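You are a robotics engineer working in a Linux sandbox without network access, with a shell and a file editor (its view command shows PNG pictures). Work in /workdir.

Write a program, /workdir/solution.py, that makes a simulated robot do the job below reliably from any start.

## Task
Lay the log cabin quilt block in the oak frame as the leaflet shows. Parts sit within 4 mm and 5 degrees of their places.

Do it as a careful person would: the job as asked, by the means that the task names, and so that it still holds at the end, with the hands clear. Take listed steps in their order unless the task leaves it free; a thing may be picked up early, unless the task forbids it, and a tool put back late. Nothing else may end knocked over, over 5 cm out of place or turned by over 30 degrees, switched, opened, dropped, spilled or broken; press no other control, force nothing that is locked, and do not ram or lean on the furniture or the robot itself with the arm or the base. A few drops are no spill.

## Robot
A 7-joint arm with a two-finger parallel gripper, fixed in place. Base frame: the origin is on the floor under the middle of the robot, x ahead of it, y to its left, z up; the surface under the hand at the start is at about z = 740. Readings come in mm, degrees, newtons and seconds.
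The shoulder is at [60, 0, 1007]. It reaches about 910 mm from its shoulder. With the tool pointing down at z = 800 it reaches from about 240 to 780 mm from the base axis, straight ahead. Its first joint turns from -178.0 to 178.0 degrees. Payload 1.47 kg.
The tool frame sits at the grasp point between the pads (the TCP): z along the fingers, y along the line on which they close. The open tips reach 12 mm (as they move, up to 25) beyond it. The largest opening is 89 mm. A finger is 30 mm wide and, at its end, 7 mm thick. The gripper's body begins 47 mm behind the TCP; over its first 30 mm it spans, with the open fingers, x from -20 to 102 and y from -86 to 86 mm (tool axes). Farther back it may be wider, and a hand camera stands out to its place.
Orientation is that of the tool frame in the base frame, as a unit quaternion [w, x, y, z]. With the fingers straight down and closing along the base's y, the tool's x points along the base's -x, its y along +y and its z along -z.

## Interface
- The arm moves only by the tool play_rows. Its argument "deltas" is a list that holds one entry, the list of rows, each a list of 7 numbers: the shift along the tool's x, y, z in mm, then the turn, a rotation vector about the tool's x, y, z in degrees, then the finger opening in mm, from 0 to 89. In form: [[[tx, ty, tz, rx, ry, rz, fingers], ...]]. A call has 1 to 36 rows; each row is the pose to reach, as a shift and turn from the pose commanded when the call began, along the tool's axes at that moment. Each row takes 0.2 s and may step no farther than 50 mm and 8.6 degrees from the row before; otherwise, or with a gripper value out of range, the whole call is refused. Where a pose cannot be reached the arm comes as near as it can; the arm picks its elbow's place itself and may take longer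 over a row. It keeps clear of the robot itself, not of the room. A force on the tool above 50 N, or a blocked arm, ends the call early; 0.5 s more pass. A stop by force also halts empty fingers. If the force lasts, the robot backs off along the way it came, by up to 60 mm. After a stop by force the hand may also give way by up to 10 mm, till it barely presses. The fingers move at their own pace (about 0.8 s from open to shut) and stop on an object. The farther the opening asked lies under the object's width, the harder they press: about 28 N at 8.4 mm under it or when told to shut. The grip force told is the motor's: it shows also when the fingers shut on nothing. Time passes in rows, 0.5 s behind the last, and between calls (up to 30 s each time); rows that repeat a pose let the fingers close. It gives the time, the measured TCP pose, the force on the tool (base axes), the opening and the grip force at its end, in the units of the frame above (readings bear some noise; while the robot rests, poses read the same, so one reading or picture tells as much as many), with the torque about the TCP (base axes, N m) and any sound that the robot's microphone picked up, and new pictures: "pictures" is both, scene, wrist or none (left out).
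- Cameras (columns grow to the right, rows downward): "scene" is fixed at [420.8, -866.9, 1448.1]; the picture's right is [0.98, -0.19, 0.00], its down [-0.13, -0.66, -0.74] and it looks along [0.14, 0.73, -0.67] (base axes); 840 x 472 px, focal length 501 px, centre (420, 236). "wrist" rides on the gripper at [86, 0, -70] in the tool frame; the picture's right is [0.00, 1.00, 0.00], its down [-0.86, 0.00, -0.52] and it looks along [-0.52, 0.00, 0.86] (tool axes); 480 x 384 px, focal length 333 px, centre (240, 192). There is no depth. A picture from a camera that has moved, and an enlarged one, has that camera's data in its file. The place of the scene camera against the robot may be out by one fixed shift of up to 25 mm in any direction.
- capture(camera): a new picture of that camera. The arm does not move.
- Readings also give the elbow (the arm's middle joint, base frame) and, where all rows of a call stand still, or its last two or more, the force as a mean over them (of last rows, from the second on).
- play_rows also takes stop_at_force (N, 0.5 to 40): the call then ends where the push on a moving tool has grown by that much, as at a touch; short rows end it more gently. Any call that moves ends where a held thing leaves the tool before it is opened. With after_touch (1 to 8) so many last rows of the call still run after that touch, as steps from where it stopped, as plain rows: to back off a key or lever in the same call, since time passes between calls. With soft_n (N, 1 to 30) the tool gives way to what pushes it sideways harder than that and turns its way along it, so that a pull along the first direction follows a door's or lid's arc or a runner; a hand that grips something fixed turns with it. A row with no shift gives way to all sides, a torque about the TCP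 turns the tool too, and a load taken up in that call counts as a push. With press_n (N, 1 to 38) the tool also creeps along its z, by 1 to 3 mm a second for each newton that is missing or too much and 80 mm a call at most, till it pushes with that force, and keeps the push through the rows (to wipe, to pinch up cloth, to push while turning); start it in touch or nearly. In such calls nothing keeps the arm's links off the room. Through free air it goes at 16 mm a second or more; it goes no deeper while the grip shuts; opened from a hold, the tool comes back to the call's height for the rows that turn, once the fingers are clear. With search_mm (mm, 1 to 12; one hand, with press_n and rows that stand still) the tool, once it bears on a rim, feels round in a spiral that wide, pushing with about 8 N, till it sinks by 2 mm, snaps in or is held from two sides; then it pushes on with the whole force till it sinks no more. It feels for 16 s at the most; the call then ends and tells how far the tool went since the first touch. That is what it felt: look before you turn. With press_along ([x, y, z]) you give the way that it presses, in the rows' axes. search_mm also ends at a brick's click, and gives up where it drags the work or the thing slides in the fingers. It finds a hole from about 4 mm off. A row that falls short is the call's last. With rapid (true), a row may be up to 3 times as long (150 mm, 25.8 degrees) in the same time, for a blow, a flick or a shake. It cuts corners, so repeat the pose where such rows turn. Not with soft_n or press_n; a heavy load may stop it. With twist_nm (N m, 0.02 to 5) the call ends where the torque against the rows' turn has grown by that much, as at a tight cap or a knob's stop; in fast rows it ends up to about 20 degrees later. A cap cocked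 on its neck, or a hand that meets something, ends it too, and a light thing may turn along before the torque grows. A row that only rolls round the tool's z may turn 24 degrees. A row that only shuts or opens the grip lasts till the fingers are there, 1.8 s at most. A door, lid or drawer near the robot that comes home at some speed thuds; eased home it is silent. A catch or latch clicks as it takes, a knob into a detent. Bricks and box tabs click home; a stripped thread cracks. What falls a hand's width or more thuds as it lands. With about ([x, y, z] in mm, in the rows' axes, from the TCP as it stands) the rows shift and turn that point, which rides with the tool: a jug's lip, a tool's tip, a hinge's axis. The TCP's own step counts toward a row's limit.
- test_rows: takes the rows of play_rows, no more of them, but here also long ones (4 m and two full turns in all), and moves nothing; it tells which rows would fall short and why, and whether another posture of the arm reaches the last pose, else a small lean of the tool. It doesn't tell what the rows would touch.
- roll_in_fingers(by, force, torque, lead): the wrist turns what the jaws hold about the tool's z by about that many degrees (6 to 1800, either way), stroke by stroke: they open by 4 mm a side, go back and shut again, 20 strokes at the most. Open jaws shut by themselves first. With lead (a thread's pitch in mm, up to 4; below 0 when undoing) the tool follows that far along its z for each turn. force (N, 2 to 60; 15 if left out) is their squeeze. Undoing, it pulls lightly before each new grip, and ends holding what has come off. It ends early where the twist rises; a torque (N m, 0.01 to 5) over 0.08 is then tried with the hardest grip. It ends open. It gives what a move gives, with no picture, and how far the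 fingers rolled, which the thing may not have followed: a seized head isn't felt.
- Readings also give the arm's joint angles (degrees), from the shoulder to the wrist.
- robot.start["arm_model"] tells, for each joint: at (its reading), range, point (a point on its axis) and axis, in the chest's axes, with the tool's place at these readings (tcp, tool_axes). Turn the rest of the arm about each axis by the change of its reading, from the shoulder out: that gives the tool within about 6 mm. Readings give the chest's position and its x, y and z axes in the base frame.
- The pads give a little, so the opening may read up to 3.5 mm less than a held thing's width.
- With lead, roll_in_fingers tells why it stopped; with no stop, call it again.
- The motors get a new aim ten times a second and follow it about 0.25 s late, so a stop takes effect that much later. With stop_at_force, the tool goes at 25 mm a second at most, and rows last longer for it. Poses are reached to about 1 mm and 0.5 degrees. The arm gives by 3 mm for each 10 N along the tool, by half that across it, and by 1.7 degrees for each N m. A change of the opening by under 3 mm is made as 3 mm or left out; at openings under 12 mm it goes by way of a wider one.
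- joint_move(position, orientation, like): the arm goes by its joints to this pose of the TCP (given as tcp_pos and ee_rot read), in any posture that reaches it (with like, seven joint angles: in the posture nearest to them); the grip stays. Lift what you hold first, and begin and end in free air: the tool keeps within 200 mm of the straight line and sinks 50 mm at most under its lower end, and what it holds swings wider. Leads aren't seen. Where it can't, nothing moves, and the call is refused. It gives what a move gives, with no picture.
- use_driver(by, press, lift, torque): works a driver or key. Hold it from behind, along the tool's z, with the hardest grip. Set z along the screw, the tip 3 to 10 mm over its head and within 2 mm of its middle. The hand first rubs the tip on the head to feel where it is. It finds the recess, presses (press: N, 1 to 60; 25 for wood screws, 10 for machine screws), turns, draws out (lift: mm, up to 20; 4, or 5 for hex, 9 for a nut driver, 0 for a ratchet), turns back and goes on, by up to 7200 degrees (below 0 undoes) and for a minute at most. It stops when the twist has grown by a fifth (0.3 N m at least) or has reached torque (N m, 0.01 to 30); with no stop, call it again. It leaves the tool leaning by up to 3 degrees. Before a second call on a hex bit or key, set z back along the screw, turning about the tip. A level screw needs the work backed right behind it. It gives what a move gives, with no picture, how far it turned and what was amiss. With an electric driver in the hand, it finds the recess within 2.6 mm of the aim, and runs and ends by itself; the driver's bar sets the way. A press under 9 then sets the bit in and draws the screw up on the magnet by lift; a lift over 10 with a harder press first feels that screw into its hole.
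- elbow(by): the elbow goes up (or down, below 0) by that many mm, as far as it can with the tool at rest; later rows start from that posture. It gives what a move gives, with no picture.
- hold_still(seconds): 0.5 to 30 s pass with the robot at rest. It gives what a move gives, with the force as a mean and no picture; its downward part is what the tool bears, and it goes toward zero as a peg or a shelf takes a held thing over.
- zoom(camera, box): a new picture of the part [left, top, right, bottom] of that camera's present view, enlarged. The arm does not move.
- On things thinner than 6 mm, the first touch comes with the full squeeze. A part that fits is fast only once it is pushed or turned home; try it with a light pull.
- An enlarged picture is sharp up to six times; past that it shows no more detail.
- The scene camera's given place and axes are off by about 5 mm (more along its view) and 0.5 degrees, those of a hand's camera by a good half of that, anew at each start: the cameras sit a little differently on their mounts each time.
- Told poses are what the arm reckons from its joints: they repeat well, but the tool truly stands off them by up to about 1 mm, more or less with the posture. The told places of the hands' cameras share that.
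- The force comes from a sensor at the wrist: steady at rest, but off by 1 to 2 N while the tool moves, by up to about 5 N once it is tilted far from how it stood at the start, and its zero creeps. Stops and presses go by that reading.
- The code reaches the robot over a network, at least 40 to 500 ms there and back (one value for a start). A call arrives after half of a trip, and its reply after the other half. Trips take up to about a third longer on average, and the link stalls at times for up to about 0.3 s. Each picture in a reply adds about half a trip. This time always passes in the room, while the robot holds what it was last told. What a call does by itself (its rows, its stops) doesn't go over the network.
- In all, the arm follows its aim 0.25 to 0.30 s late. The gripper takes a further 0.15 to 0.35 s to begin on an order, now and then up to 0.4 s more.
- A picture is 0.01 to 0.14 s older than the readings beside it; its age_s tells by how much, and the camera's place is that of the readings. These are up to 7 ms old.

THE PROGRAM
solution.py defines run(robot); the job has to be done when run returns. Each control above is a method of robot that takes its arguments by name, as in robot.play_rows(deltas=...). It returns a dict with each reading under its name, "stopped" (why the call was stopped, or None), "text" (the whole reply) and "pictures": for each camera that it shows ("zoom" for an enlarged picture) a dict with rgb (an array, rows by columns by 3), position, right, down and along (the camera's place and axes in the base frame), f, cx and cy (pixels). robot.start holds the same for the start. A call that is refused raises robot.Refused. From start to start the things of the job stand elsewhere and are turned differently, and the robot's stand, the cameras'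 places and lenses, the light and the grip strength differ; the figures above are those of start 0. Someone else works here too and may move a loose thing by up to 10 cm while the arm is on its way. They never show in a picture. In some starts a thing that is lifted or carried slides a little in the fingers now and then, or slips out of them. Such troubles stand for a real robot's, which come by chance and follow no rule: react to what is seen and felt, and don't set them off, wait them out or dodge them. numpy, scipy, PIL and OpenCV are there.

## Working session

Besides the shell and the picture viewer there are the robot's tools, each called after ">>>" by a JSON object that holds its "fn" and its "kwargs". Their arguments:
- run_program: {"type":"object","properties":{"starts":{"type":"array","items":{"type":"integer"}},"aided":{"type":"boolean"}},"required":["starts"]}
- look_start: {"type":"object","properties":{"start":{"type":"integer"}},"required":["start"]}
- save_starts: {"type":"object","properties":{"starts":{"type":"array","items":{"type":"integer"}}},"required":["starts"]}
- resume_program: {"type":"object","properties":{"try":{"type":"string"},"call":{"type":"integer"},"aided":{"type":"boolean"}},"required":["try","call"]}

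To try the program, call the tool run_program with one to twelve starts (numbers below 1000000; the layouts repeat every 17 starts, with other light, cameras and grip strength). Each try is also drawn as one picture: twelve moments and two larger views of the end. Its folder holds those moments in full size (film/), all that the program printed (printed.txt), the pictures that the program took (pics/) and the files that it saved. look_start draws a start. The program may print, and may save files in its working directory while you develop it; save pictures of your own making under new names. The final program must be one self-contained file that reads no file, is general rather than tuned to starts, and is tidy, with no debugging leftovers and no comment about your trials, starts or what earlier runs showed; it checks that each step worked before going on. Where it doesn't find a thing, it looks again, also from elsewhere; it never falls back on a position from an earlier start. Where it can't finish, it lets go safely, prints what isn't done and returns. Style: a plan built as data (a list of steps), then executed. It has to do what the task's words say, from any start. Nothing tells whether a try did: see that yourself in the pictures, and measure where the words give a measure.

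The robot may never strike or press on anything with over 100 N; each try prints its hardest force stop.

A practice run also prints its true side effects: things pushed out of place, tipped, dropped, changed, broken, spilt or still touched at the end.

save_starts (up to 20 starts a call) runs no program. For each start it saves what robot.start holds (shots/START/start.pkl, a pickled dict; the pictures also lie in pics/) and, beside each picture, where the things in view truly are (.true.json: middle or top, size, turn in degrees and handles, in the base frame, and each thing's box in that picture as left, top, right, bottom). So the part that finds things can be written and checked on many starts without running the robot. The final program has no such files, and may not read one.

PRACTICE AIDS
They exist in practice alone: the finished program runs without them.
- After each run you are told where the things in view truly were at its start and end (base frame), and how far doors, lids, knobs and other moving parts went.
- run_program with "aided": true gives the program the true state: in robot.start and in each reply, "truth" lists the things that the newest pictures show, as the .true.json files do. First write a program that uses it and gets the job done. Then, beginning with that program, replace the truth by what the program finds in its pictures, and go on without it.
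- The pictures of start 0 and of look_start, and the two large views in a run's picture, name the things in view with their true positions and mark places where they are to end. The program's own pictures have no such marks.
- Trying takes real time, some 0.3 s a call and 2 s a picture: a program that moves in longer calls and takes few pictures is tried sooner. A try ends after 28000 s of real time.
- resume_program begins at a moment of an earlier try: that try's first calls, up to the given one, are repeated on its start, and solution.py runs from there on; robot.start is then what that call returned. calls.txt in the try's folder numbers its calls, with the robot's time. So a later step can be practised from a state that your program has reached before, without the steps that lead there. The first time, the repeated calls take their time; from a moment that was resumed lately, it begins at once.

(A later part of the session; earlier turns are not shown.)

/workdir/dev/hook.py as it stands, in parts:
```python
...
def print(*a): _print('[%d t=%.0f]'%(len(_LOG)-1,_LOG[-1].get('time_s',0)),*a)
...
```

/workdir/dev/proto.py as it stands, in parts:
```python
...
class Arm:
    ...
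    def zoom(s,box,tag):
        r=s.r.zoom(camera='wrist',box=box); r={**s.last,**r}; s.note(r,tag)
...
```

```bash
cd /workdir && cat src/d_job.py
```

```text
# ---------------------------------------------------------------- the job

DEEP_GRIP = 12.0        # how far the tips go down the sides of a strip
SHALLOW_GRIP = 7.5      # the same where there is no room for fingers beside a part
IN_VIEW = 68.0          # a held strip's end shows in the picture up to this far from the TCP
HOVER = 62.0            # a part is looked at once more from this far over its grip
STAND_OFF = 19.5        # strips are set down this far from their wall, for the fingers
SHORT_OF_WALL = 4.5     # a part is dipped into the frame this far from the wall that it then feels for
TIP_OVER = 51.0         # a part that lies on its side falls flat when let go at this roll
DRAW_OFF = 22.0         # and the fingers then move this far sideways from under it
ATTEMPTS = 16

# A direct grip is one from which the part can be laid.
Grip = namedtuple("Grip", "cost position axes opening direct")


def between_jaws(axes):
    """The way up that keeps a part between the jaws."""
    return UP - axes[:, 1] * axes[2, 1]


def draw_off(axes):
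    """The level move that takes the fingers of a rolled hand away from what they held."""
    return -DRAW_OFF * unit(heading(axes[:, 1] * axes[2, 1]))


def lookout(y):
    """A tool pose high over the table, with the camera looking straight down."""
    return np.array([628, y, NOMINAL_TABLE + 387]), tool_axes(0, CAMERA_TILT)


class Job:
    def __init__(self, robot):
        self.arm = Arm(robot)
        self.mount = np.zeros(6)    # the wrist camera's mounting error
        self.table_chroma = None
        self.table = NOMINAL_TABLE
        self.table_outline = None
        self.middle = None          # of the frame, at the height of its floor
        self.yaw = None             # of the frame's top
        self.leaflet = None
        self.loose = {}             # part: where it was last seen
        self.laid = []
        self.part = None            # the part being laid
        self.held = None            # that part while in the fingers, as a box in the tool's axes
        self.misfit = False         # whether it failed to go in between the laid strips
        self.failed_grips = []      # where the fingers failed to take it

    # ------------------------------------------------------------ the room

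    def place(self, part):
        """Where the part lies when it is home; its length points away from the robot."""
        along = self.yaw + part.side + 90
        along = min((wrap(along), wrap(along + 180)), key=lambda a: abs(wrap(a - outward(self.middle))))
        centre = self.middle + part.x * unit(self.yaw) + part.y * unit(self.yaw + 90) + THICK / 2 * UP
        return Box.flat(part_size(part), centre + (part != LAST) * play(part) / 2 * self.wallward(part), along)

    def wallward(self, part):
        return unit(self.yaw + part.side)

    def set_down_place(self, part):
        return self.place(part).shifted(-(part != LAST) * STAND_OFF * self.wallward(part))

    def free_middle(self):
        """The middle of the space in the frame that is still to be filled."""
        left = [part for part in PARTS if part not in self.laid]
        return np.average([self.place(p).centre for p in left], 0, [p.length * p.width for p in left])

    def wall_height(self, direction):
        """Over the floor, of the wall of the free space that lies in this direction."""
        lined = any(self.wallward(part) @ direction > 0.7 for part in self.laid)
        return THICK if lined else RIM - FLOOR

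    def frame_boxes(self):
        foot, width = at_height(self.middle, self.table), FRAME_OUTER - FRAME_INNER
        boxes = [Box.flat([2 * FRAME_OUTER, 2 * FRAME_OUTER, FLOOR], foot + FLOOR / 2 * UP, self.yaw),
                 Box.flat([36, 30, RIM], foot + RING_AT * unit(self.yaw) + RIM / 2 * UP, self.yaw)]
        for side in self.yaw + np.array([TOP, RIGHT, BOTTOM, LEFT]):
            rim = foot + (FRAME_INNER + width / 2) * unit(side) + RIM / 2 * UP
            boxes.append(Box.flat([width, 2 * FRAME_OUTER, RIM], rim, side))
            for end in (-1, 1):
                block = foot + 118 * unit(side) + end * 98 * unit(side + 90) + 7 * UP
                boxes.append(Box.flat([16, 58, 14], block, side))
        return boxes

    def other_parts(self, part):
        boxes = {**self.loose, **{laid: self.place(laid) for laid in self.laid}}
        return {other: box for other, box in boxes.items() if other != part}

    def obstacles(self, part):
        return [*self.other_parts(part).values(), *self.frame_boxes()] + [self.leaflet] * bool(self.leaflet)

    def room_for_hand(self, position, axes, opening, boxes):
        """What the hand has to spare from each box and the table; it may come close to floors, not to the leaflet."""
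        points = position + hand_points(opening) @ axes.T
        allowances = [2 if box.size[2] == FLOOR else -8 if box is self.leaflet else 0 for box in boxes]
        return np.array([box.distance(points).min() + allowance for box, allowance in zip(boxes, allowances)]
                        + [points[:, 2].min() - self.table + 2])

    def room_by_leaflet(self, position, axes, opening=OPEN):
        if self.leaflet is None:
            return np.inf
        points = hand_points(opening)
        if self.held:
            points = np.vstack([points, self.held.corners()])
        return self.leaflet.distance(position + points @ axes.T).min()

    def carry_height(self):
        """Over the table, a carried part's underside clears the laid block at this height."""
        return self.table + FLOOR + THICK + 14

    # ------------------------------------------------------------ getting about

    def route(self, position, axes):
        """Legs to the pose; they draw back towards the robot where reach or the leaflet call for it."""
        start, goal = (self.arm.tcp, self.arm.axes), (position, axes)
        opening = self.arm.width if self.held else OPEN
        room = min(20, self.room_by_leaflet(*start, opening) - 1, self.room_by_leaflet(*goal, opening) - 1)
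        reach = min(10, spare_reach(*start) - 1, spare_reach(*goal) - 1)
        for back in (0, 30, 60, 100, 160):
            stops = [start] + [(p - back * unit(outward(p)), a) for p, a in (start, goal) if back] + [goal]
            poses = [between(a, b, share) for a, b in zip(stops, stops[1:]) for share in np.linspace(0, 1, 12)]
            if all(spare_reach(*pose) >= reach and self.room_by_leaflet(*pose, opening) >= room for pose in poses):
                break
        return [Leg(*stop, step=30 if self.held else 42) for stop in stops[1:]]

    def travel(self, position, axes, grip=None, picture=False):
        """Goes from one pose in free air to another."""
        self.go(*[leg._replace(grip=grip) for leg in self.route(position, axes)], picture=picture)
        return self.view() if picture else None

    def go(self, *legs, picture=False):
        done = self.arm.move(*legs, picture=picture)
        self.check_hold()
        if not done:
            raise Setback(f"the arm did not get there ({self.arm.stopped})")

    def feel(self, *legs, force):
        """Runs the legs till something is touched.  Gives True if it was."""
        touched = not self.arm.move(*legs, stop_at_force=force)
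        self.check_hold()
        if self.arm.stopped == OUT_OF_REACH:
            raise Setback(f"the arm did not get there ({OUT_OF_REACH})")
        return touched

    def check_hold(self):
        if self.held:
            self.loose[self.part] = self.held.carried_to(self.arm.tcp, self.arm.axes)
            if self.arm.width < 8 or "left the tool" in (self.arm.stopped or ""):
                self.held = None
                raise Setback("it slipped out of the fingers")

    # ------------------------------------------------------------ looking

    def view(self):
        view = View(self.arm.reply, self.mount)
        if self.table_chroma is not None:
            view.classify(self.table_chroma)
        return view

    def look(self, target, distance, yaw=0.0, lean=20):
        """A view of the target from that far off.

        The hand is turned by yaw from pointing away from the robot, and its fingers lean away
        from the robot by lean degrees, or by more where reach or the leaflet call for it.
        """
        for lean in range(lean, 61, 4):
            axes = turn([0, 0, outward(target)]) @ turn([0, -lean, 0]) @ tool_axes(yaw)
            position = target - axes @ (CAMERA + distance * SIGHT)
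            if spare_reach(position, axes) > 12 and self.room_by_leaflet(position, axes) > 20:
                return self.travel(position, axes, OPEN, picture=True)
        return self.look(target - 40 * unit(outward(target)), distance, yaw)

    def survey(self, wide):
        """Views of the table from high up."""
        if not wide:
            return [self.travel(*lookout(y), OPEN, picture=True) for y in (-100, -390, 200)]
        rows = ((480, (380, 130, -130, -380, -600)), (760, (-560, -280, 0, 280)))
        return [self.look(np.array([x, y, self.table]), 490, lean=28) for x, ys in rows for y in ys]

    def sightings(self, view, colour):
        """For each patch of the colour: the part that fits it, flat on the table, or None; a box; a score."""
        hidden = [self.place(p) for p in self.laid if p.colour == colour] + [self.leaflet] * bool(self.leaflet)
        wanted = [p for p in PARTS if p.colour == colour and p not in self.laid]
        for blob in find_blobs(view, colour, 250, [box.grown(1.5) for box in hidden]):
            box, score, part = max(((*flat_part(blob, p, self.table), p) for p in wanted), key=lambda fit: fit[1])
            yield part if score > 0.3 and is_free(box, self.frame_boxes()) else None, box, score

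    def update(self, views):
        """Notes the loose parts that the views show lying flat on the table; gives their scores."""
        best = {}
        for view, colour in itertools.product(views, {p.colour for p in PARTS if p not in self.laid}):
            for part, box, score in self.sightings(view, colour):
                if part is not None and score > best.get(part, 0):
                    best[part], self.loose[part] = score, box
        return best

    def hints(self, part):
        """Spots at which to look for the part: where it was last seen, then wherever its colour shows."""
        if part in self.loose:
            yield self.loose[part].centre
        for wide in (False, True):
            views = self.survey(wide)
            self.update(views)
            patches = [s for view in views for s in self.sightings(view, part.colour)]
            patches.sort(key=lambda s: (s[0] != part, s[0] is not None, -s[1].size[0]))
            spots = []
            for _, box, _ in patches:
                if len(spots) < 4 and all(np.linalg.norm(box.centre - spot) > 40 for spot in spots):
                    spots.append(box.centre)
            yield from spots

    def locate(self, part, thorough):
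        """Where the part lies now; one view will do for a part flat on the table, unless thorough."""
        for hint in self.hints(part):
            view = self.look(at_height(hint, self.table + THICK), 250)
            if self.update([view]).get(part, 0) > 0.8 and not thorough:
                return self.loose[part]
            spots = [box.centre for match, box, _ in self.sightings(view, part.colour) if match in (part, None)]
            box = self.study(part, min(spots or [hint], key=lambda spot: np.linalg.norm(spot - hint)))
            if box:
                self.loose[part] = box
                return box
        raise Stuck(f"the {part.name} was not found")

    def study(self, part, spot):
        """The part, lying in any way near the spot, from views from four sides; None if it isn't there."""
        spot = at_height(spot, self.table + THICK)
        views = [self.look(spot, 235, yaw, lean) for yaw, lean in ((0, 32), (95, 4), (0, 0), (-95, 4))]
        others = self.obstacles(part)
        twins = [box for other, box in self.other_parts(part).items() if other.colour == part.colour]
        box, score = tumbled_part(views, part, spot, others, twins, [self.loose[part]] if part in self.loose else [])
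        if score < 0.5:
            return None
        support = min(self.table + np.array([0, FLOOR, THICK, RIM, FLOOR + THICK]),
                      key=lambda height: abs(height + box.size[2] / 2 - box.centre[2]))
        flat = Box.flat(box.size, at_height(box.centre, support + box.size[2] / 2), box.yaw)
        flat, flat_score = fit_box(views, flat, part.colour, (2, 2, 0, 0, 0, 2), others=others)
        return flat if flat_score > score - 0.08 else box

    # ------------------------------------------------------------ getting ready

    def find_things(self):
        """Finds the frame, the leaflet and the parts, and learns how the camera sits."""
        self.arm.swing_to(*lookout(-100))
        views = []
        for wide in (False, True):
            try:
                views += self.survey(wide)
                self.measure_frame(self.spot_frame(views))
                break
            except Setback as setback:
                print(f"frame: {setback}")
                self.rise_to(self.table + 150)
        else:
            raise Stuck("the frame was not found")
        for view in views:
            view.remount(self.mount)
        self.leaflet = find_leaflet(views, self.middle, self.table)
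        self.table_outline = table_outline(views, self.table)
        self.update(views)

    def spot_frame(self, views):
        """Notes roughly where the frame and the leaflet are; gives the view that shows the frame best."""
        self.table_chroma = np.median(np.concatenate([view.chroma[view.clear] for view in views]), 0)
        for view in views:
            view.classify(self.table_chroma)
        (_, middle, yaw), overview = max(((find_frame(view), view) for view in views), key=lambda f: f[0][0])
        middle, yaw, _, share = fit_frame([overview], middle, yaw, self.mount, False, (6, 3))
        if not share > 0.7:
            raise Setback("it does not show in the pictures")
        self.middle, self.yaw = middle - (RIM - FLOOR) * UP, yaw
        self.leaflet = find_leaflet(views, self.middle, self.table)
        return overview

    def measure_frame(self, overview):
        """Feels for the frame's floor, and fits its rim and the camera's mounting to close views."""
        arm, ahead = self.arm, outward(self.middle)
        ahead += wrap(self.yaw - ahead, 90)
        close = [self.travel(self.middle + 10 * unit(yaw) + 178 * UP, tool_axes(yaw, 8), picture=True)
                 for yaw in ahead + np.array([90, 0, -90])]
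        above = self.travel(self.middle - 38 * unit(ahead) + 186 * UP, tool_axes(ahead, CAMERA_TILT), picture=True)
        self.travel(self.middle + 55 * UP, tool_axes(ahead), grip=0)
        if not self.feel(Leg(self.middle, step=2), force=3):
            raise Setback("its floor was not felt")
        floor = arm.tcp[2] - tip_reach(0)
< truncated lines 287-381 >
...        moves.append((min(room, 22) - 0.3 * too_far - 0.05 * distance, distance * unit(direction)))
        top = box.point([0, 0, box.size[2] / 2])
        poses = [(top - axes @ [-15 * (tilt > 0), 0, tip_reach(0)], axes) for tilt in range(0, 61, 10)
                 for axes in [tool_axes(outward(top) + (tilt == 0) * wrap(box.yaw - outward(top), 180), tilt)]]
        poses = [pose for pose in poses if spare_reach(*pose) > 5 and self.room_by_leaflet(*pose, 0) > 8]
        if not moves or not poses:
            raise Setback("there is no way to get at it")
        shift, (position, axes) = max(moves, key=lambda move: move[0])[1], poses[0]
        self.travel(position + 35 * UP, axes, grip=0)
        self.go(Leg(grip=0))
        if self.feel(Leg(position + 9 * UP, axes, step=4), Leg(position - 8 * UP, axes, step=1.5), force=3):
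            self.arm.move(PAUSE, PAUSE, Leg(self.arm.tcp + shift, step=2.5), PAUSE,
                          press_n=5, press_along=[float(v) for v in -UP @ axes])
        self.loose[part], self.failed_grips = box.shifted(shift), []
        self.go(Leg(self.arm.tcp + 35 * UP, step=12))

    # ------------------------------------------------------------ setting aside

    def free_spots(self, part):
        """Clear places on the table, nearest first, from which the part can be gripped for laying."""
        size, obstacles = self.held.size, self.obstacles(part)
        area = grid(np.linspace(-1, 1, 13) * (size[0] / 2 + 8), np.linspace(-1, 1, 5) * (size[1] / 2 + 18), [0])
        spots = []
        for radius, bearing, skew in itertools.product(range(350, 641, 20), range(-60, 61, 4), (0, -35, 35, -70, 70)):
            centre = at_height(SHOULDER + radius * unit(bearing), self.table + size[2] / 2)
            cost = np.linalg.norm(centre - self.arm.tcp) + np.linalg.norm(centre - self.middle) + 2 * abs(skew)
            spots.append((cost, centre, bearing + skew))
        for _, centre, yaw in sorted(spots, key=lambda spot: spot[0]):
            box = Box.flat(size, centre, yaw)
            points = at_height(centre, self.table + THICK / 2) + area @ box.axes.T
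            if (all(b.distance(points).min() > 10 for b in obstacles)
                    and all(cv2.pointPolygonTest(self.table_outline, (float(x), float(y)), True) > 5
                            for x, y, _ in box.corners()[::2])):
                yield box

    def set_down_poses(self, part):
        """Tool poses that put the held part on the table; one gripped by its broad faces is left to tip over."""
        obstacles = self.obstacles(part)
        for spot in self.free_spots(part):
            for roll in (TIP_OVER, -TIP_OVER) if self.held.size[1] == THICK else (0,):
                box = spot.moved([0, 0, 0, roll, 0, 0])
                box = box.shifted((self.table - box.corners()[:, 2].min()) * UP)
                position, axes = self.arm.pose_for(self.held, box)
                if all(spare_reach(stop, axes) > 10
                       and self.room_for_hand(stop, axes, self.arm.width, obstacles).min() > 2
                       for stop in (position, position + bool(roll) * draw_off(axes))):
                    yield position, axes

    def set_aside(self, part):
        """Puts the held part down on a clear bit of the table, to be taken anew."""
        arm, refused = self.arm, []
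        for position, axes in self.set_down_poses(part):
            if any(np.linalg.norm(position - other) < 50 for other in refused):
                continue
            self.travel(position + (self.carry_height() - self.table) * UP, axes)
            if not self.feel(Leg(position + 9 * UP, axes, step=5), force=3):
                self.feel(Leg(position - 8 * UP, axes, step=1.5), force=2.5)
            if arm.tcp[2] < position[2] + 12:
                if self.held.size[1] == THICK:
                    self.tip_over()
                else:
                    self.let_go(10)
                return
            self.go(Leg(arm.tcp + 35 * UP, step=12))
            refused.append(position)
        raise Stuck(f"there is no room to put the {part.name} down")

    def tip_over(self):
        """Lets go of a part that stands on an edge, and lowers it onto its face with the finger under it."""
        arm, self.held = self.arm, None
        clear = arm.tcp + draw_off(arm.axes) + 4 * UP
        self.go(Leg(grip=arm.width + 4))
        self.go(Leg(clear, step=3), PAUSE, Leg(clear + 45 * UP, step=12))

    def let_go(self, spare, rise=45):
        arm, self.held = self.arm, None
        away = between_jaws(arm.axes)
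        clear = arm.tcp + 14 * away / np.linalg.norm(away)
        self.go(Leg(grip=arm.width + spare))
        self.go(Leg(clear, step=7), Leg(at_height(clear, arm.tcp[2] + rise), step=12))

    # ------------------------------------------------------------ laying

    def insert(self, part):
        """Lowers the held part into the frame: it dips its front end, feels for the wall and comes level.

        The last part has walls all round, so it dips a corner and feels for two of them.
        """
        arm, spot = self.arm, self.set_down_place(part)
        ahead, left = spot.axes[:, 0], spot.axes[:, 1]
        walls = [ahead, left] if part == LAST else [ahead]
        front, back = self.wall_height(ahead), self.wall_height(-ahead)
        dip = 5.0 if front < THICK or part == LAST else 7.0
        pitch = math.degrees(math.asin(max(0, back + 4 - front + dip) / part.length))
        slanted = spot.axes @ turn([-pitch * (part == LAST), pitch, 0])
        nose = np.array([part.length / 2, part.width / 2 * (part == LAST), dip - THICK / 2])

        def pose(point, axes):
            return arm.pose_for(self.held, Box(spot.size, point - axes @ nose, axes))

        entry = at_height(spot.point(nose), self.middle[2] + front) + (play(part) / 2 - SHORT_OF_WALL) * sum(walls)
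        self.travel(*pose(at_height(entry, self.carry_height() + dip), slanted))
        self.go(Leg(*pose(entry + (dip + 6) * UP, slanted), step=8), PAUSE)
        self.misfit = True
        position, axes = pose(entry, slanted)
        if self.feel(Leg(position, axes, step=2), force=2):
            if arm.tcp[2] > position[2] + dip - 1.5:
                raise Setback("it met something over its place")
            self.go(Leg(arm.tcp + 2 * UP, axes))
        for wall in walls:
            if not self.feel(Leg(arm.tcp + (SHORT_OF_WALL + 5) * wall, axes, step=0.6), force=2):
                raise Setback("it did not find the wall")
            if wall is not walls[-1]:
                self.go(Leg(arm.tcp - 1.5 * wall, axes), PAUSE)
        level = pose(self.loose[part].point(nose) - 0.4 * play(part) * walls[-1], spot.axes)
        seat = at_height(level[0], arm.pose_for(self.held, spot)[0][2])
        lowest = seat[2] - 4
        if part == LAST:
            seat[2] = lowest = self.middle[2] + THICK + 1.2 + tip_reach(part.width)
        # Rubbing on a wall stops the hand as well, so it goes on for as long as it gains depth.
        for _ in range(4):
            height = arm.tcp[2]
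            legs = [Leg(*level, step=1.0)] * int(height > level[0][2] + 0.5)
            touched = self.feel(*legs, Leg(at_height(seat, lowest), level[1], step=1.2), force=3.5)
            if not touched or arm.tcp[2] < seat[2] + 2.5 or arm.tcp[2] > height - 1.5:
                break
        if arm.tcp[2] > seat[2] + (3.5 if part == LAST else 5.5):
            raise Setback("it did not go down into its place")
        self.misfit = False
        self.let_go(8 if part == LAST else 5, 22)

    def lies_in_lane(self, part, box):
        """Whether the part lies flat on the frame's floor, so that a push brings it home."""
        place = self.place(part)
        if box.size[2] != THICK or box.lean > 5 or askew(box, place) > 12 or abs(box.centre[2] - place.centre[2]) > 2.5:
            return False
        behind = box.centre - np.outer(part.width / 2 + np.array([5, 12, 19]), self.wallward(part))
        free = part == LAST or all(b.distance(behind).min() > 0 for b in self.obstacles(part))
        return free and abs(place.local(box.centre)[0]) < 5

    def push_home(self, part, box):
        """Pushes a strip that lies in the frame against its wall, with the shut finger tips."""
        arm, place, out = self.arm, self.place(part), self.wallward(part)
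        axes = tool_axes(place.yaw)
        behind = place.point([place.local(self.free_middle())[0], 0, 0]) - (part.width / 2 + TIP_THICK) * out
        home = at_height(behind, self.middle[2] + THICK - 6 + tip_reach(0))
        start = home + ((box.centre - place.centre) @ out - 4 - 15 * abs(box.axes[:, 0] @ out)) * out
        self.travel(at_height(start, self.carry_height() + tip_reach(0) - 6), axes, grip=0)
        self.go(Leg(grip=0))
        if self.feel(Leg(start, axes, step=3), force=3):
            raise Setback("the fingers met something behind it")
        self.feel(Leg(home - 3 * out, step=3), Leg(home + 9 * out, step=0.9), force=4)
        short, back = (home - arm.tcp) @ out, arm.tcp - 6 * out
        self.go(Leg(back, step=3), PAUSE, PAUSE, Leg(back + 25 * UP, step=12))
        if not -5 < short < 2.5:
            raise Setback("the push did not end at the wall")

    def press_home(self, part):
        """Presses the last part down till it is level with the others."""
        place = self.place(part)
        home = place.centre + (THICK / 2 + tip_reach(0)) * UP
        self.travel(home + 18 * UP, tool_axes(place.yaw), grip=0)
        self.go(Leg(grip=0))
        self.feel(Leg(home - 4 * UP, step=1.5), force=5)
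        proud = self.arm.tcp[2] - home[2]
        self.go(Leg(home + 30 * UP, step=12))
        if abs(proud) > 2:
            raise Setback("it does not lie level with the others")

    def firm_up(self):
        """Pushes the innermost strips against their walls again."""
        self.misfit = False
        for part in self.laid[-4:]:
            self.push_home(part, self.place(part).shifted(-10 * self.wallward(part)))

    def is_home(self, part, box):
        place = self.place(part)
        ends = box.point(grid((-part.length / 2, part.length / 2), [0], [0]))
        return (box.size[2] == THICK and np.linalg.norm(box.centre - place.centre) < 4.5 and box.lean < 5
                and askew(box, place) < 4 and np.abs(ends[:, 2] - place.centre[2]).max() < 4)

    def seen_home(self, part, views):
        place = self.place(part)
        guesses = [place.moved([along, 0, 0, 0, 0, 0]) for along in (0, -1.5, 1.5)]
        box, score = best_fit(views, guesses, part.colour, (1.5, 1.5, 2, 1, 2, 1.5), self.obstacles(part))
        return score > 0.6 and self.is_home(part, box)

    def confirm(self, part):
        place = self.place(part)
        self.loose[part] = place
        along, across = (wrap(yaw - outward(place.centre)) for yaw in (place.yaw, heading(-self.wallward(part))))
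        views = [self.look(place.centre, 215, yaw, 0) for yaw in (along, across if abs(across) < 135 else 0)]
        if not self.seen_home(part, views):
            box = self.study(part, place.centre)
            if not box or not self.is_home(part, box):
                raise Setback(f"the {part.name} is not seen in its place")

    def attempt(self, part, thorough):
        """One step nearer to having the part laid.  Gives True once it is."""
        box = self.locate(part, thorough)
        if not self.lies_in_lane(part, box):
            if self.misfit and box.centre[2] < self.table + FLOOR:
                self.firm_up()
                return False
            grip = self.choose_grip(part, box)
            if grip is None:
                self.drag(part, box)
                return False
            self.pick(part, box, grip, check_end=grip.direct and not thorough)
            if not grip.direct:
                self.set_aside(part)
                return False
            self.insert(part)
            box = self.set_down_place(part)
        if part == LAST:
            self.press_home(part)
        else:
            self.push_home(part, box)
        self.confirm(part)
        return True

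    def back_off(self):
        """Up out of the way, with nothing in the hand."""
        self.rise_to(self.carry_height() + 32)
        if self.held:
            self.set_aside(self.part)

    def rise_to(self, height):
        """Straight up, or up and towards the robot where reach calls for it."""
        arm = self.arm
        goal = at_height(arm.tcp, max(arm.tcp[2], height))
        goal -= max(0, 4 - spare_reach(goal, arm.axes)) * 1.5 * unit(outward(goal))
        arm.move(Leg(goal, step=10))
        self.check_hold()

    def unwind(self):
        """Brings the arm back into its usual posture if it has left it."""
        arm = self.arm
        if arm.is_wound_up() or arm.stopped == OUT_OF_REACH:
            position = at_height(SHOULDER + 480 * unit(outward(arm.tcp)), self.table + 260)
            self.rise_to(self.table + 120)
            arm.move(*self.route(position, arm.axes))
            arm.swing_to(position, tool_axes(outward(position)))

    def lay(self, part):
        self.part, self.misfit, failed = part, False, False
        for _ in range(ATTEMPTS):
            try:
                if failed:
                    self.back_off()
                self.unwind()
                if self.attempt(part, thorough=failed):
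                    self.laid.append(part)
                    del self.loose[part]
                    return
                failed = False
            except Setback as setback:
                print(f"{part.name}: {setback}; trying again")
                failed = True
        raise Stuck(f"the {part.name} could not be laid")

    def check_block(self):
        """Looks at the whole block, and more closely at any part that is in doubt."""
        views = [self.look(self.middle + THICK * UP, 300, yaw, 8) for yaw in (80, -10)]
        for part in PARTS:
            if not self.seen_home(part, views):
                self.confirm(part)

    def give_up(self):
        """Leaves the hand empty and clear of everything."""
        for _ in range(2):
            with contextlib.suppress(Setback, Stuck):
                self.back_off()
                return
        with contextlib.suppress(Setback):
            if self.held:
                self.feel(Leg(at_height(self.arm.tcp, self.table + 20), step=3), force=2.5)
                self.let_go(8)


def run(robot):
    job = Job(robot)
    plan = [("find the frame and the parts", job.find_things, ())]
    plan += [(f"lay the {part.name}", job.lay, (part,)) for part in PARTS]
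    plan += [("check the block", job.check_block, ())]
    for done, (_, step, arguments) in enumerate(plan):
        try:
            step(*arguments)
        except (Stuck, Setback) as trouble:
            print(f"Stopped: {trouble}. Not done: " + "; ".join(title for title, _, _ in plan[done:]))
            job.give_up()
            return
    print("The block is laid.")
```

```bash
cd /workdir && sed -n 285,383p src/d_job.py
```

```text
            raise Setback("its floor was not felt")
        floor = arm.tcp[2] - tip_reach(0)
        self.go(Leg(arm.tcp + 60 * UP, step=20))
        rim, yaw, mount, share = fit_frame([overview, above] + close, at_height(self.middle, floor + RIM - FLOOR),
                                           self.yaw, self.mount, True, (12, 7, 4, 2.5, 2))
        yaw, margin = ring_side(above, rim, yaw)
        if not (share > 0.7 and margin > 1.3):
            raise Setback("its rim or its ring could not be made out")
        self.middle, self.yaw, self.table, self.mount = at_height(rim, floor), yaw, floor - FLOOR, mount

    # ------------------------------------------------------------ picking up

    def grip_options(self, part, box):
        """Ways to set the fingers on the part, the likeliest first."""
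        length, width, height = box.size
        nearest, farthest = max(0, length / 2 - IN_VIEW), max(0, length / 2 - 22)
        depths = [SHALLOW_GRIP] if part == LAST or height != THICK else [DEEP_GRIP, SHALLOW_GRIP]
        options = []
        for quarter, along, tilt, skew, spare, depth in itertools.product(
                range(0, 360, 90 if length == width else 180), {nearest, *np.arange(8 - length / 2, length / 2 - 7, 6)},
                range(-18 if box.lean > 3 else 0, 56, 9), (0, -15, 15, -30, 30), (14, 8), depths):
            direct = (not tilt and not skew and nearest <= along <= farthest
                      and depth == depths[0] and height == THICK and box.lean < 0.1)
            cost = 0.04 * (along - nearest) if direct else 12 + 0.04 * abs(along) + 2 * (depths[0] - depth)
            cost += (tilt and 12 + 0.15 * abs(tilt)) + 0.4 * abs(skew) + (14 - spare) / 2
            options.append((cost, direct, quarter, along, tilt, skew, spare, depth))
        return sorted(options)

    def choose_grip(self, part, box):
        """The best grip that the arm reaches and the hand has room for, or None."""
        length, width, height = box.size
        near = [b for b in self.obstacles(part) if b.distance(box.centre) < length / 2 + 140]
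        tip, best = tip_reach(width), None
        for cost, direct, quarter, along, tilt, skew, spare, depth in self.grip_options(part, box):
            if best and cost >= best.cost:
                break
            local = turn([0, 0, quarter + skew]) @ FLIP @ turn([0, tilt, 0])
            offset = along * unit(quarter) - local @ [-0.2 * tilt, 0, tip - 6]
            offset[2] = height / 2 - depth + abs(15 * local[2, 0]) - tip * local[2, 2]
            position, axes = box.point(offset), box.axes @ local
            reach = min(spare_reach(position, axes) - 5, spare_reach(position + HOVER * between_jaws(axes), axes) - 2)
            if reach < 0 or abs(wrap(tool_angles(axes)[0] - outward(position))) > 105:
                continue
            if any(np.linalg.norm(position - failed) < 10 for failed in self.failed_grips):
                continue
            opening = min(OPEN, (width + 30 * abs(unit(skew)[1])) / unit(skew)[0] + spare)
            room = self.room_for_hand(position, axes, opening, near)
            cost += 4 * np.maximum(0, 4.5 - room).sum()
            if room.min() < 0.5 or (best and cost >= best.cost):
                continue
            # Jaws that close askew swing the part round.
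            swung = squared(box.seen_from(position, axes)).carried_to(position, axes)
            if not skew or is_free(swung, near):
                best = Grip(cost, position, axes, opening, direct)
        return best

    def pick(self, part, box, grip, check_end):
        """Takes the part and lifts it; with check_end only if its end shows where it was measured."""
        arm = self.arm
        away = between_jaws(grip.axes)
        view = self.travel(grip.position + HOVER * away, grip.axes, grip=max(grip.opening, 70), picture=True)
        freedom = (2, 2, 0, 0, 0, 2) if box.lean < 0.1 else (1, 1, 0.3, 0.5, 0.3, 1)
        seen, score = fit_box([view], box, part.colour, freedom, others=self.obstacles(part))
        if score < 0.25:
            raise Setback("it is not where it was")
        position = grip.position + seen.centre - box.centre
        self.loose[part] = seen
        self.failed_grips.append(position)
        self.go(Leg(position + 26 * away, grip.axes, grip.opening, 20), PAUSE, Leg(grip=grip.opening))
        if self.feel(Leg(position, grip.axes, step=4), force=4) and arm.tcp[2] > position[2] + 2:
            raise Setback("the fingers met something on the way down")
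        self.go(Leg(grip=0), PAUSE, picture=check_end)
        held = squared(seen.seen_from(arm.tcp, arm.axes))
        gripped = abs(arm.width - seen.size[1]) < 2.5
        if gripped and check_end:
            expected = held.carried_to(arm.tcp, arm.axes)
            gripped = fit_box([self.view()], expected, part.colour, (1.5, 0.7, 0.7, 0.3, 0.5, 0.5))[1] > 0.5
        if not gripped:
            self.go(Leg(grip=min(OPEN, max(grip.opening, arm.width + 6))))
            raise Setback("the fingers did not close on it as planned")
        self.held, self.failed_grips = held, []
        self.go(Leg(arm.tcp + max(self.carry_height() - seen.corners()[:, 2].min(), 20) * UP, step=12))

    def drag(self, part, box):
        """Frees a part that the fingers cannot get at: presses on its top and slides it."""
        others = self.obstacles(part)
        flanks = grid((-15, 0, 15), (-box.size[1] / 2, box.size[1] / 2), [0])
        moves = []
        for direction in box.yaw + np.arange(0, 360, 45):
            for distance in range(6, 81, 3):
                moved = box.shifted(distance * unit(direction))
                if not is_free(moved, others):
                    break
                points = at_height(moved.centre, self.table + FLOOR + 5) + flanks @ turn([0, 0, box.yaw]).T
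                room = min(b.distance(points).min() for b in others if b.size[2] != FLOOR)
                too_far = max(0, np.linalg.norm((moved.centre - SHOULDER)[:2]) - 690)
                moves.append((min(room, 22) - 0.3 * too_far - 0.05 * distance, distance * unit(direction)))
        top = box.point([0, 0, box.size[2] / 2])
        poses = [(top - axes @ [-15 * (tilt > 0), 0, tip_reach(0)], axes) for tilt in range(0, 61, 10)
```

```bash
cd /workdir && cat src/a_head.py src/c_arm.py
```

```text
"""Lays the log cabin quilt block in the oak frame, from the outside in.

Lengths are in mm, angles in degrees, forces in newtons.  Places in the frame
are given in the frame's axes: x towards its brass ring, y to the left of that.
"""
import contextlib
import itertools
import math
from collections import namedtuple

import cv2
import numpy as np
from scipy.ndimage import map_coordinates
from scipy.optimize import least_squares
from scipy.spatial.transform import Rotation

# ---------------------------------------------------------------- the block

# side: the direction, in the frame, of the wall that the part lies against.
Part = namedtuple("Part", "name colour length width x y side")
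TOP, RIGHT, BOTTOM, LEFT = 0, -90, 180, 90
PARTS = [
    Part("long orange strip", "orange", 180, 20, 80, 0, TOP),
    Part("short orange strip", "orange", 160, 20, -10, -80, RIGHT),
    Part("long blue strip", "blue", 160, 20, -80, 10, BOTTOM),
    Part("short blue strip", "blue", 140, 20, 0, 80, LEFT),
    Part("long pink strip", "pink", 140, 20, 60, 0, TOP),
    Part("short pink strip", "pink", 120, 20, -10, -60, RIGHT),
    Part("long green strip", "green", 120, 20, -60, 10, BOTTOM),
    Part("short green strip", "green", 100, 20, 0, 60, LEFT),
    Part("long white strip", "white", 100, 20, 40, 0, TOP),
    Part("short white strip", "white", 80, 20, -10, -40, RIGHT),
    Part("long teal strip", "teal", 80, 20, -40, 10, BOTTOM),
    Part("short teal strip", "teal", 60, 20, 0, 40, LEFT),
    Part("long yellow strip", "yellow", 60, 20, 20, 0, TOP),
    Part("short yellow strip", "yellow", 40, 20, -10, -20, RIGHT),
    Part("red square", "red", 40, 40, -10, 10, RIGHT),
]
LAST = PARTS[-1]
THICK = 16.0            # height of every part
ROUND = 1.0             # radius of a part's edges
UNDERSIZE = 0.15        # each face lies this far inside the nominal size
FRAME_OUTER = 110.0     # half widths of the frame's rim
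FRAME_INNER = 90.5
FLOOR = 12.0            # heights of the frame's floor and rim over the table
RIM = 20.0
RING_AT = 128.0         # from the frame's middle to the middle of its ring
LEAFLET_LEAN = 27.0     # it leans back by at least this
NOMINAL_TABLE = 740.0

# Log colour ratios (red/green, blue/green) relative to those of the table top.
COLOURS = {
    "table": (0.0, 0.0), "oak": (0.14, -0.06), "red": (1.05, 0.28),
    "yellow": (0.02, -0.56), "teal": (-0.97, 0.39), "white": (-0.15, 0.25),
    "green": (-0.63, -0.27), "pink": (0.26, 0.42), "blue": (-0.47, 0.87),
    "orange": (0.53, -0.25),
}

# ---------------------------------------------------------------- geometry

UP = np.array([0.0, 0.0, 1.0])
FLIP = np.diag([1.0, -1.0, -1.0])
CORNERS = np.array(list(itertools.product((-1, 1), repeat=3)), float)


def unit(yaw):
    return np.array([math.cos(math.radians(yaw)), math.sin(math.radians(yaw)), 0.0])


def heading(vector):
    return math.degrees(math.atan2(vector[1], vector[0]))


def wrap(angle, period=360.0):
    return (angle + period / 2) % period - period / 2


def turn(rotvec):
    return Rotation.from_rotvec(rotvec, degrees=True).as_matrix()


def at_height(point, z):
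    return np.array([point[0], point[1], z])


def tool_axes(yaw, tilt=0.0, roll=0.0):
    """Fingers down, the camera towards yaw; tilt swings the fingers that way."""
    return turn([0, 0, yaw]) @ FLIP @ turn([0, tilt, 0]) @ turn([roll, 0, 0])


def tool_angles(axes):
    yaw, pitch, roll = Rotation.from_matrix(axes @ FLIP).as_euler("ZYX", degrees=True)
    return np.array([yaw, -pitch, roll])


def tip_reach(opening):
    """How far the finger tips stand out beyond the TCP."""
    return float(np.interp(opening, [0, 20, 30, 40, 60, 89], [24.4, 25, 24.9, 24.3, 21.1, 12.3]))


class Box:
    """A cuboid; the columns of axes are its length, width and up directions."""

    def __init__(self, size, centre, axes):
        self.size = np.array(size, float)
        self.centre = np.array(centre, float)
        self.axes = np.array(axes, float)

    @classmethod
    def flat(cls, size, centre, yaw):
        return cls(size, centre, turn([0, 0, yaw]))

    @property
    def yaw(self):
        return heading(self.axes[:, 0])

    @property
    def lean(self):
        return math.degrees(math.acos(min(1.0, abs(self.axes[2, 2]))))

    def point(self, local):
        return self.centre + np.asarray(local, float) @ self.axes.T

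    def local(self, points):
        return (points - self.centre) @ self.axes

    def corners(self):
        return self.point(CORNERS * self.size / 2)

    def moved(self, change):
        """Shifted by change[:3] and turned by change[3:], in its own axes."""
        return Box(self.size, self.point(change[:3]), self.axes @ turn(change[3:]))

    def seen_from(self, origin, axes):
        return Box(self.size, (self.centre - origin) @ axes, axes.T @ self.axes)

    def carried_to(self, origin, axes):
        return Box(self.size, origin + axes @ self.centre, axes @ self.axes)

    def distance(self, points):
        """Distance of points from the surface, negative inside."""
        excess = np.abs(self.local(points)) - self.size / 2
        return np.linalg.norm(np.maximum(excess, 0), axis=-1) + np.minimum(excess.max(-1), 0)

    def grown(self, margin):
        return Box(self.size + 2 * margin, self.centre, self.axes)

    def shifted(self, shift):
        return Box(self.size, self.centre + shift, self.axes)

    def hides(self, points, eye):
        """Which of the points lie in or behind the box, as seen from the eye."""
        start, rays = self.local(eye), (points - eye) @ self.axes + 1e-9
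        crossings = np.array([(sign * self.size / 2 - start) / rays for sign in (-1, 1)])
        return crossings.min(0).max(-1) < np.minimum(crossings.max(0).min(-1), 1)


def upright(box):
    """The same box, with the axis that points up most as its third and the longer of the others as its first."""
    third = int(np.abs(box.axes[2]).argmax())
    first, second = sorted((k for k in range(3) if k != third), key=lambda k: -box.size[k])
    along, up = box.axes[:, first], box.axes[:, third] * np.sign(box.axes[2, third])
    return Box(box.size[[first, second, third]], box.centre, np.column_stack([along, np.cross(up, along), up]))


def squared(held):
    """A box in the tool's axes as the jaws make it lie: midway between them and along them."""
    length = max((s * held.axes[:, k] for k in (0, 1) for s in (-1, 1)), key=lambda axis: axis[0])
    pitch = math.degrees(math.atan2(length[2], length[0]))
    return Box(held.size, held.centre * [1, 0, 1], FLIP @ turn([0, pitch, 0]))


def askew(box, other):
    """The angle between two like boxes, seen from above."""
    return abs(wrap(box.yaw - other.yaw, 90 if box.size[0] == box.size[1] else 180))


def is_free(box, others):
    """Whether the box is clear of the others, but for resting on them or brushing them."""
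    points = box.point(grid(np.linspace(-1, 1, 15), (-1, 0, 1), (-0.7, 1)) * (box.size / 2 - 1.5))
    return all(other.distance(points).min() > -0.5 for other in others)


def part_size(part):
    return np.array([part.length, part.width, THICK], float)


def play(part):
    """How much longer than the part its place is; the undersize of the strips round it adds up."""
    return 1.2 + (PARTS[0].length - part.length) / 110


def grid(*ranges):
    return np.array(list(itertools.product(*ranges)), float)


# ---------------------------------------------------------------- moving

SHOULDER = np.array([60.0, 0.0, 1007.0])
ARM_SPAN = 648.8        # shoulder to wrist, stretched
WRIST_OFFSET = 76.0
WRIST_TO_TCP = 247.0
OUT_OF_REACH = "out of reach"
OPEN = 89.0
TIP_THICK = 6.3         # a finger's thickness over its last 8 mm
CAMERA = np.array([86.0, 0.0, -70.0])
CAMERA_TILT = 31.0      # with this tilt of the tool the camera looks straight down
SIGHT = turn([0, -CAMERA_TILT, 0]) @ UP

# A stretch of a move; what is None stays as it is.  step is in mm a row.
Leg = namedtuple("Leg", "position axes grip step", defaults=(None, None, None, 40.0))
PAUSE = Leg()


class Setback(Exception):
    """An attempt failed; it can be made again after a new look."""


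class Stuck(Exception):
    """The job cannot go on."""


def outward(point):
    return heading(point - SHOULDER)


def spare_reach(position, axes):
    to_shoulder = SHOULDER - (position - WRIST_TO_TCP * axes[:, 2])
    along = to_shoulder @ axes[:, 2]
    across = math.sqrt(max(to_shoulder @ to_shoulder - along ** 2, 0))
    return ARM_SPAN - math.hypot(across - WRIST_OFFSET, along)


def hand_points(opening):
    """Points on the outside of the fingers and of the hand, in the tool's axes."""
    half, tip = opening / 2, tip_reach(opening)
    across, body = np.linspace(-15, 15, 5), max(55, half + 42)
    one_side = np.vstack([
        grid(across, half + np.array([0, TIP_THICK]), [tip]),
        grid(across, half + np.array([0, 13]), [tip - 8, tip - 20]),
        grid((-18, 18), [half + 28], [tip - 42]),
        grid((-20, 30), (20, body), (-47, -77)),
        grid((70, 102), (0, 25, 50), (-47, -77)),
        grid((-50, 20, 110), (0, 60), (-110, -160)),
    ])
    return np.vstack([one_side, one_side * [1, -1, 1]])


def between(start, end, share):
    """The pose that share of the way from start to end; the hand turns by way of straight ahead."""
    a, b = tool_angles(start[1]), tool_angles(end[1])
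    return start[0] + share * (end[0] - start[0]), tool_axes(*(a + share * (b - a)))


class Arm:
    """Moves to poses in the base frame and keeps the last readings."""

    def __init__(self, robot):
        self.robot = robot
        self.grip = OPEN
        self.note(robot.start)

    def note(self, reply):
        self.reply = reply
        self.tcp, self.axes = tool_pose(reply)
        self.width = reply["grip_width"]
        self.stopped = reply.get("stopped") or (OUT_OF_REACH if OUT_OF_REACH in reply.get("text", "") else None)

    def call(self, control, **arguments):
        try:
            self.note(getattr(self.robot, control)(**arguments))
        except self.robot.Refused as refusal:
            raise Setback(f"a move was refused ({refusal})") from refusal

    def is_wound_up(self):
        """Whether the wrist has flipped over, or the elbow has swung far out or gone straight."""
        joints = self.reply["joint angles"]
        return abs(joints[4]) > 90 or abs(joints[2]) > 70 or joints[3] < 28

    def move(self, *legs, picture=False, **options):
        """Runs the legs in a row.  Gives True if they ran to their end."""
        pose, grip, poses = (self.tcp, self.axes), self.grip, []
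        for leg in (*legs, PAUSE) if picture else legs:
            goal = (pose[0] if leg.position is None else leg.position, pose[1] if leg.axes is None else leg.axes)
            grip = grip if leg.grip is None else leg.grip
            swing = np.linalg.norm(tool_angles(goal[1]) - tool_angles(pose[1]))
            count = max(1, math.ceil(np.linalg.norm(goal[0] - pose[0]) / leg.step),
                        math.ceil(swing / min(7.0, leg.step)))
            poses += [(*between(pose, goal, k / count), grip) for k in range(1, count + 1)]
            pose = goal
        while poses:
            rows = []
            while poses and len(rows) < 36 and not (rows and np.linalg.norm(rows[-1][3:6]) > 160):
                position, axes, self.grip = poses.pop(0)
                rotation = Rotation.from_matrix(self.axes.T @ axes).as_rotvec(degrees=True)
                rows.append([float(v) for v in (*(position - self.tcp) @ self.axes, *rotation, self.grip)])
            wanted = "wrist" if picture and not poses else "none"
            self.call("play_rows", deltas=[rows], pictures=wanted, **options)
            if self.stopped:
                return False
        return True

    def swing_to(self, position, axes):
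        """A move by the joints, into the usual posture with the elbow up."""
        x, y, z, w = Rotation.from_matrix(axes).as_quat()
        base = outward(position)
        self.call("joint_move", position=[float(v) for v in position], orientation=[float(v) for v in (w, x, y, z)],
                  like=[base, 0, 0, 110, 0, 60, float(base - tool_angles(axes)[0])])

    def pose_for(self, held, box):
        """The tool pose that brings a part, held thus in the tool's axes, to box."""
        axes = box.axes @ held.axes.T
        return box.centre - axes @ held.centre, axes
```

View /workdir/start0/pics/000_scene.png

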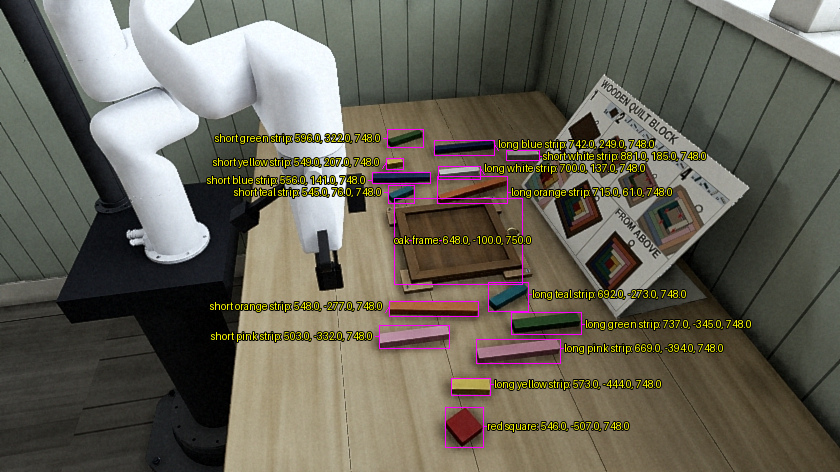

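```bash
cd /workdir && ls dev pics | head -100; ls runs; find . -iname "*leaf*" | head -20
```

```text
dev:
base0.py
build.sh
clean.py
col.py
col2.py
drops.py
heldpics.py
hook.py
ih.pkl
ih.py
lg.py
mg.py
mkih.py
mkst.py
proto.py
src_v1
src_v2
st.pkl
steps.py
t1.py
tc.py
te.py
tg.py
th.py
tl.py
truth0.pkl
ts.py
tsv.py
tv.py
v10.py
v110.py
vd.py
x_drag.py
x_tip.py

pics:
002_start0
003_start0
003_start1
003_start10
003_start11
003_start2
003_start3
003_start4
003_start5
003_start6
003_start7
003_start8
003_start9
004_start0
005_start0
006_start1
006_start10
006_start13
006_start15
006_start16
006_start2
006_start3
006_start4
006_start6
006_start7
006_start8
006_start9
007_start0
008_start0
008_start1
008_start2
008_start3
009_start3
010_start0
010_start4
010_start5
010_start6
010_start7
010_start8
011_start0
011_start5
011_start6
011_start8
012_start0
012_start6
013_start0
013_start6
014_start1
014_start2
014_start3
014_start4
014_start5
014_start7
015_start11
015_start13
015_start15
015_start2
015_start4
015_start9
016_start4
017_start4
018_start10
018_start15
018_start16
018_start2
018_start4
018_start9
019_start101
019_start102
019_start103
019_start104
019_start105
019_start106
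019_start107
019_start108
019_start109
019_start110
020_start12
020_start14
021_start12
021_start14
022_start2001
022_start2002
022_start2003
022_start2004
022_start2005
022_start2006
022_start2007
022_start2008
022_start2009
022_start2010
022_start2011
022_start2012
```

```bash
cd /workdir && ls runs | head; ls pics/002_start0 pics/002_start0/* | head -50; ls pics/003_start0 pics/003_start0/* | head -40; ls /tmp/*.png 2>/dev/null | head -50
```

```text
002_start0
003_start0
003_start1
003_start10
003_start11
003_start2
003_start3
003_start4
003_start5
003_start6
/tmp/a.png
/tmp/m0.png
/tmp/m12.png
/tmp/m6.png
/tmp/r.png
/tmp/r2.png
/tmp/z.pngls: cannot access 'pics/002_start0': No such file or directory
ls: cannot access 'pics/002_start0/*': No such file or directory
ls: cannot access 'pics/003_start0': No such file or directory
ls: cannot access 'pics/003_start0/*': No such file or directory
```

```bash
cd /workdir && ls -la pics; ls runs/002_start0 runs/002_start0/pics | head -50; find runs -name "*zoom*" | head
```

```text
total 8
drwxr-xr-x 2 agent agent 4096 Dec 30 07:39 .
drwxr-xr-x 8 agent agent 4096 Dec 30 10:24 ..
runs/002_start0:
calls.txt
film
film.png
pics
printed.txt
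solution.py

runs/002_start0/pics:
000_scene.json
000_scene.png
000_wrist.json
000_wrist.png
001_zoom.json
001_zoom.png
002_zoom.json
002_zoom.png
003_zoom.json
003_zoom.png
004_zoom.json
004_zoom.png
005_zoom.json
005_zoom.png
006_zoom.json
006_zoom.png
runs/003_start10/pics/002_zoom.json
runs/003_start10/pics/001_zoom.png
runs/003_start10/pics/001_zoom.json
runs/003_start10/pics/002_zoom.png
runs/003_start5/pics/002_zoom.json
runs/003_start5/pics/001_zoom.png
runs/003_start5/pics/001_zoom.json
runs/003_start5/pics/002_zoom.png
runs/002_start0/pics/004_zoom.png
runs/002_start0/pics/003_zoom.json
```

```bash
cd /workdir && python3 -c "
from PIL import Image
import glob
fs=sorted(glob.glob('runs/002_start0/pics/*zoom.png'))
ims=[Image.open(f) for f in fs]
print([i.size for i in ims])
W=max(i.size[0] for i in ims); H=max(i.size[1] for i in ims)
m=Image.new('RGB',(W*2,H*3))
for k,i in enumerate(ims): m.paste(i,((k%2)*W,(k//2)*H))
m.save('/tmp/leaf.png'); print(m.size)
"
```

```text
[(840, 472), (840, 472), (840, 472), (840, 472), (840, 472), (840, 472)]
(1680, 1416)
```

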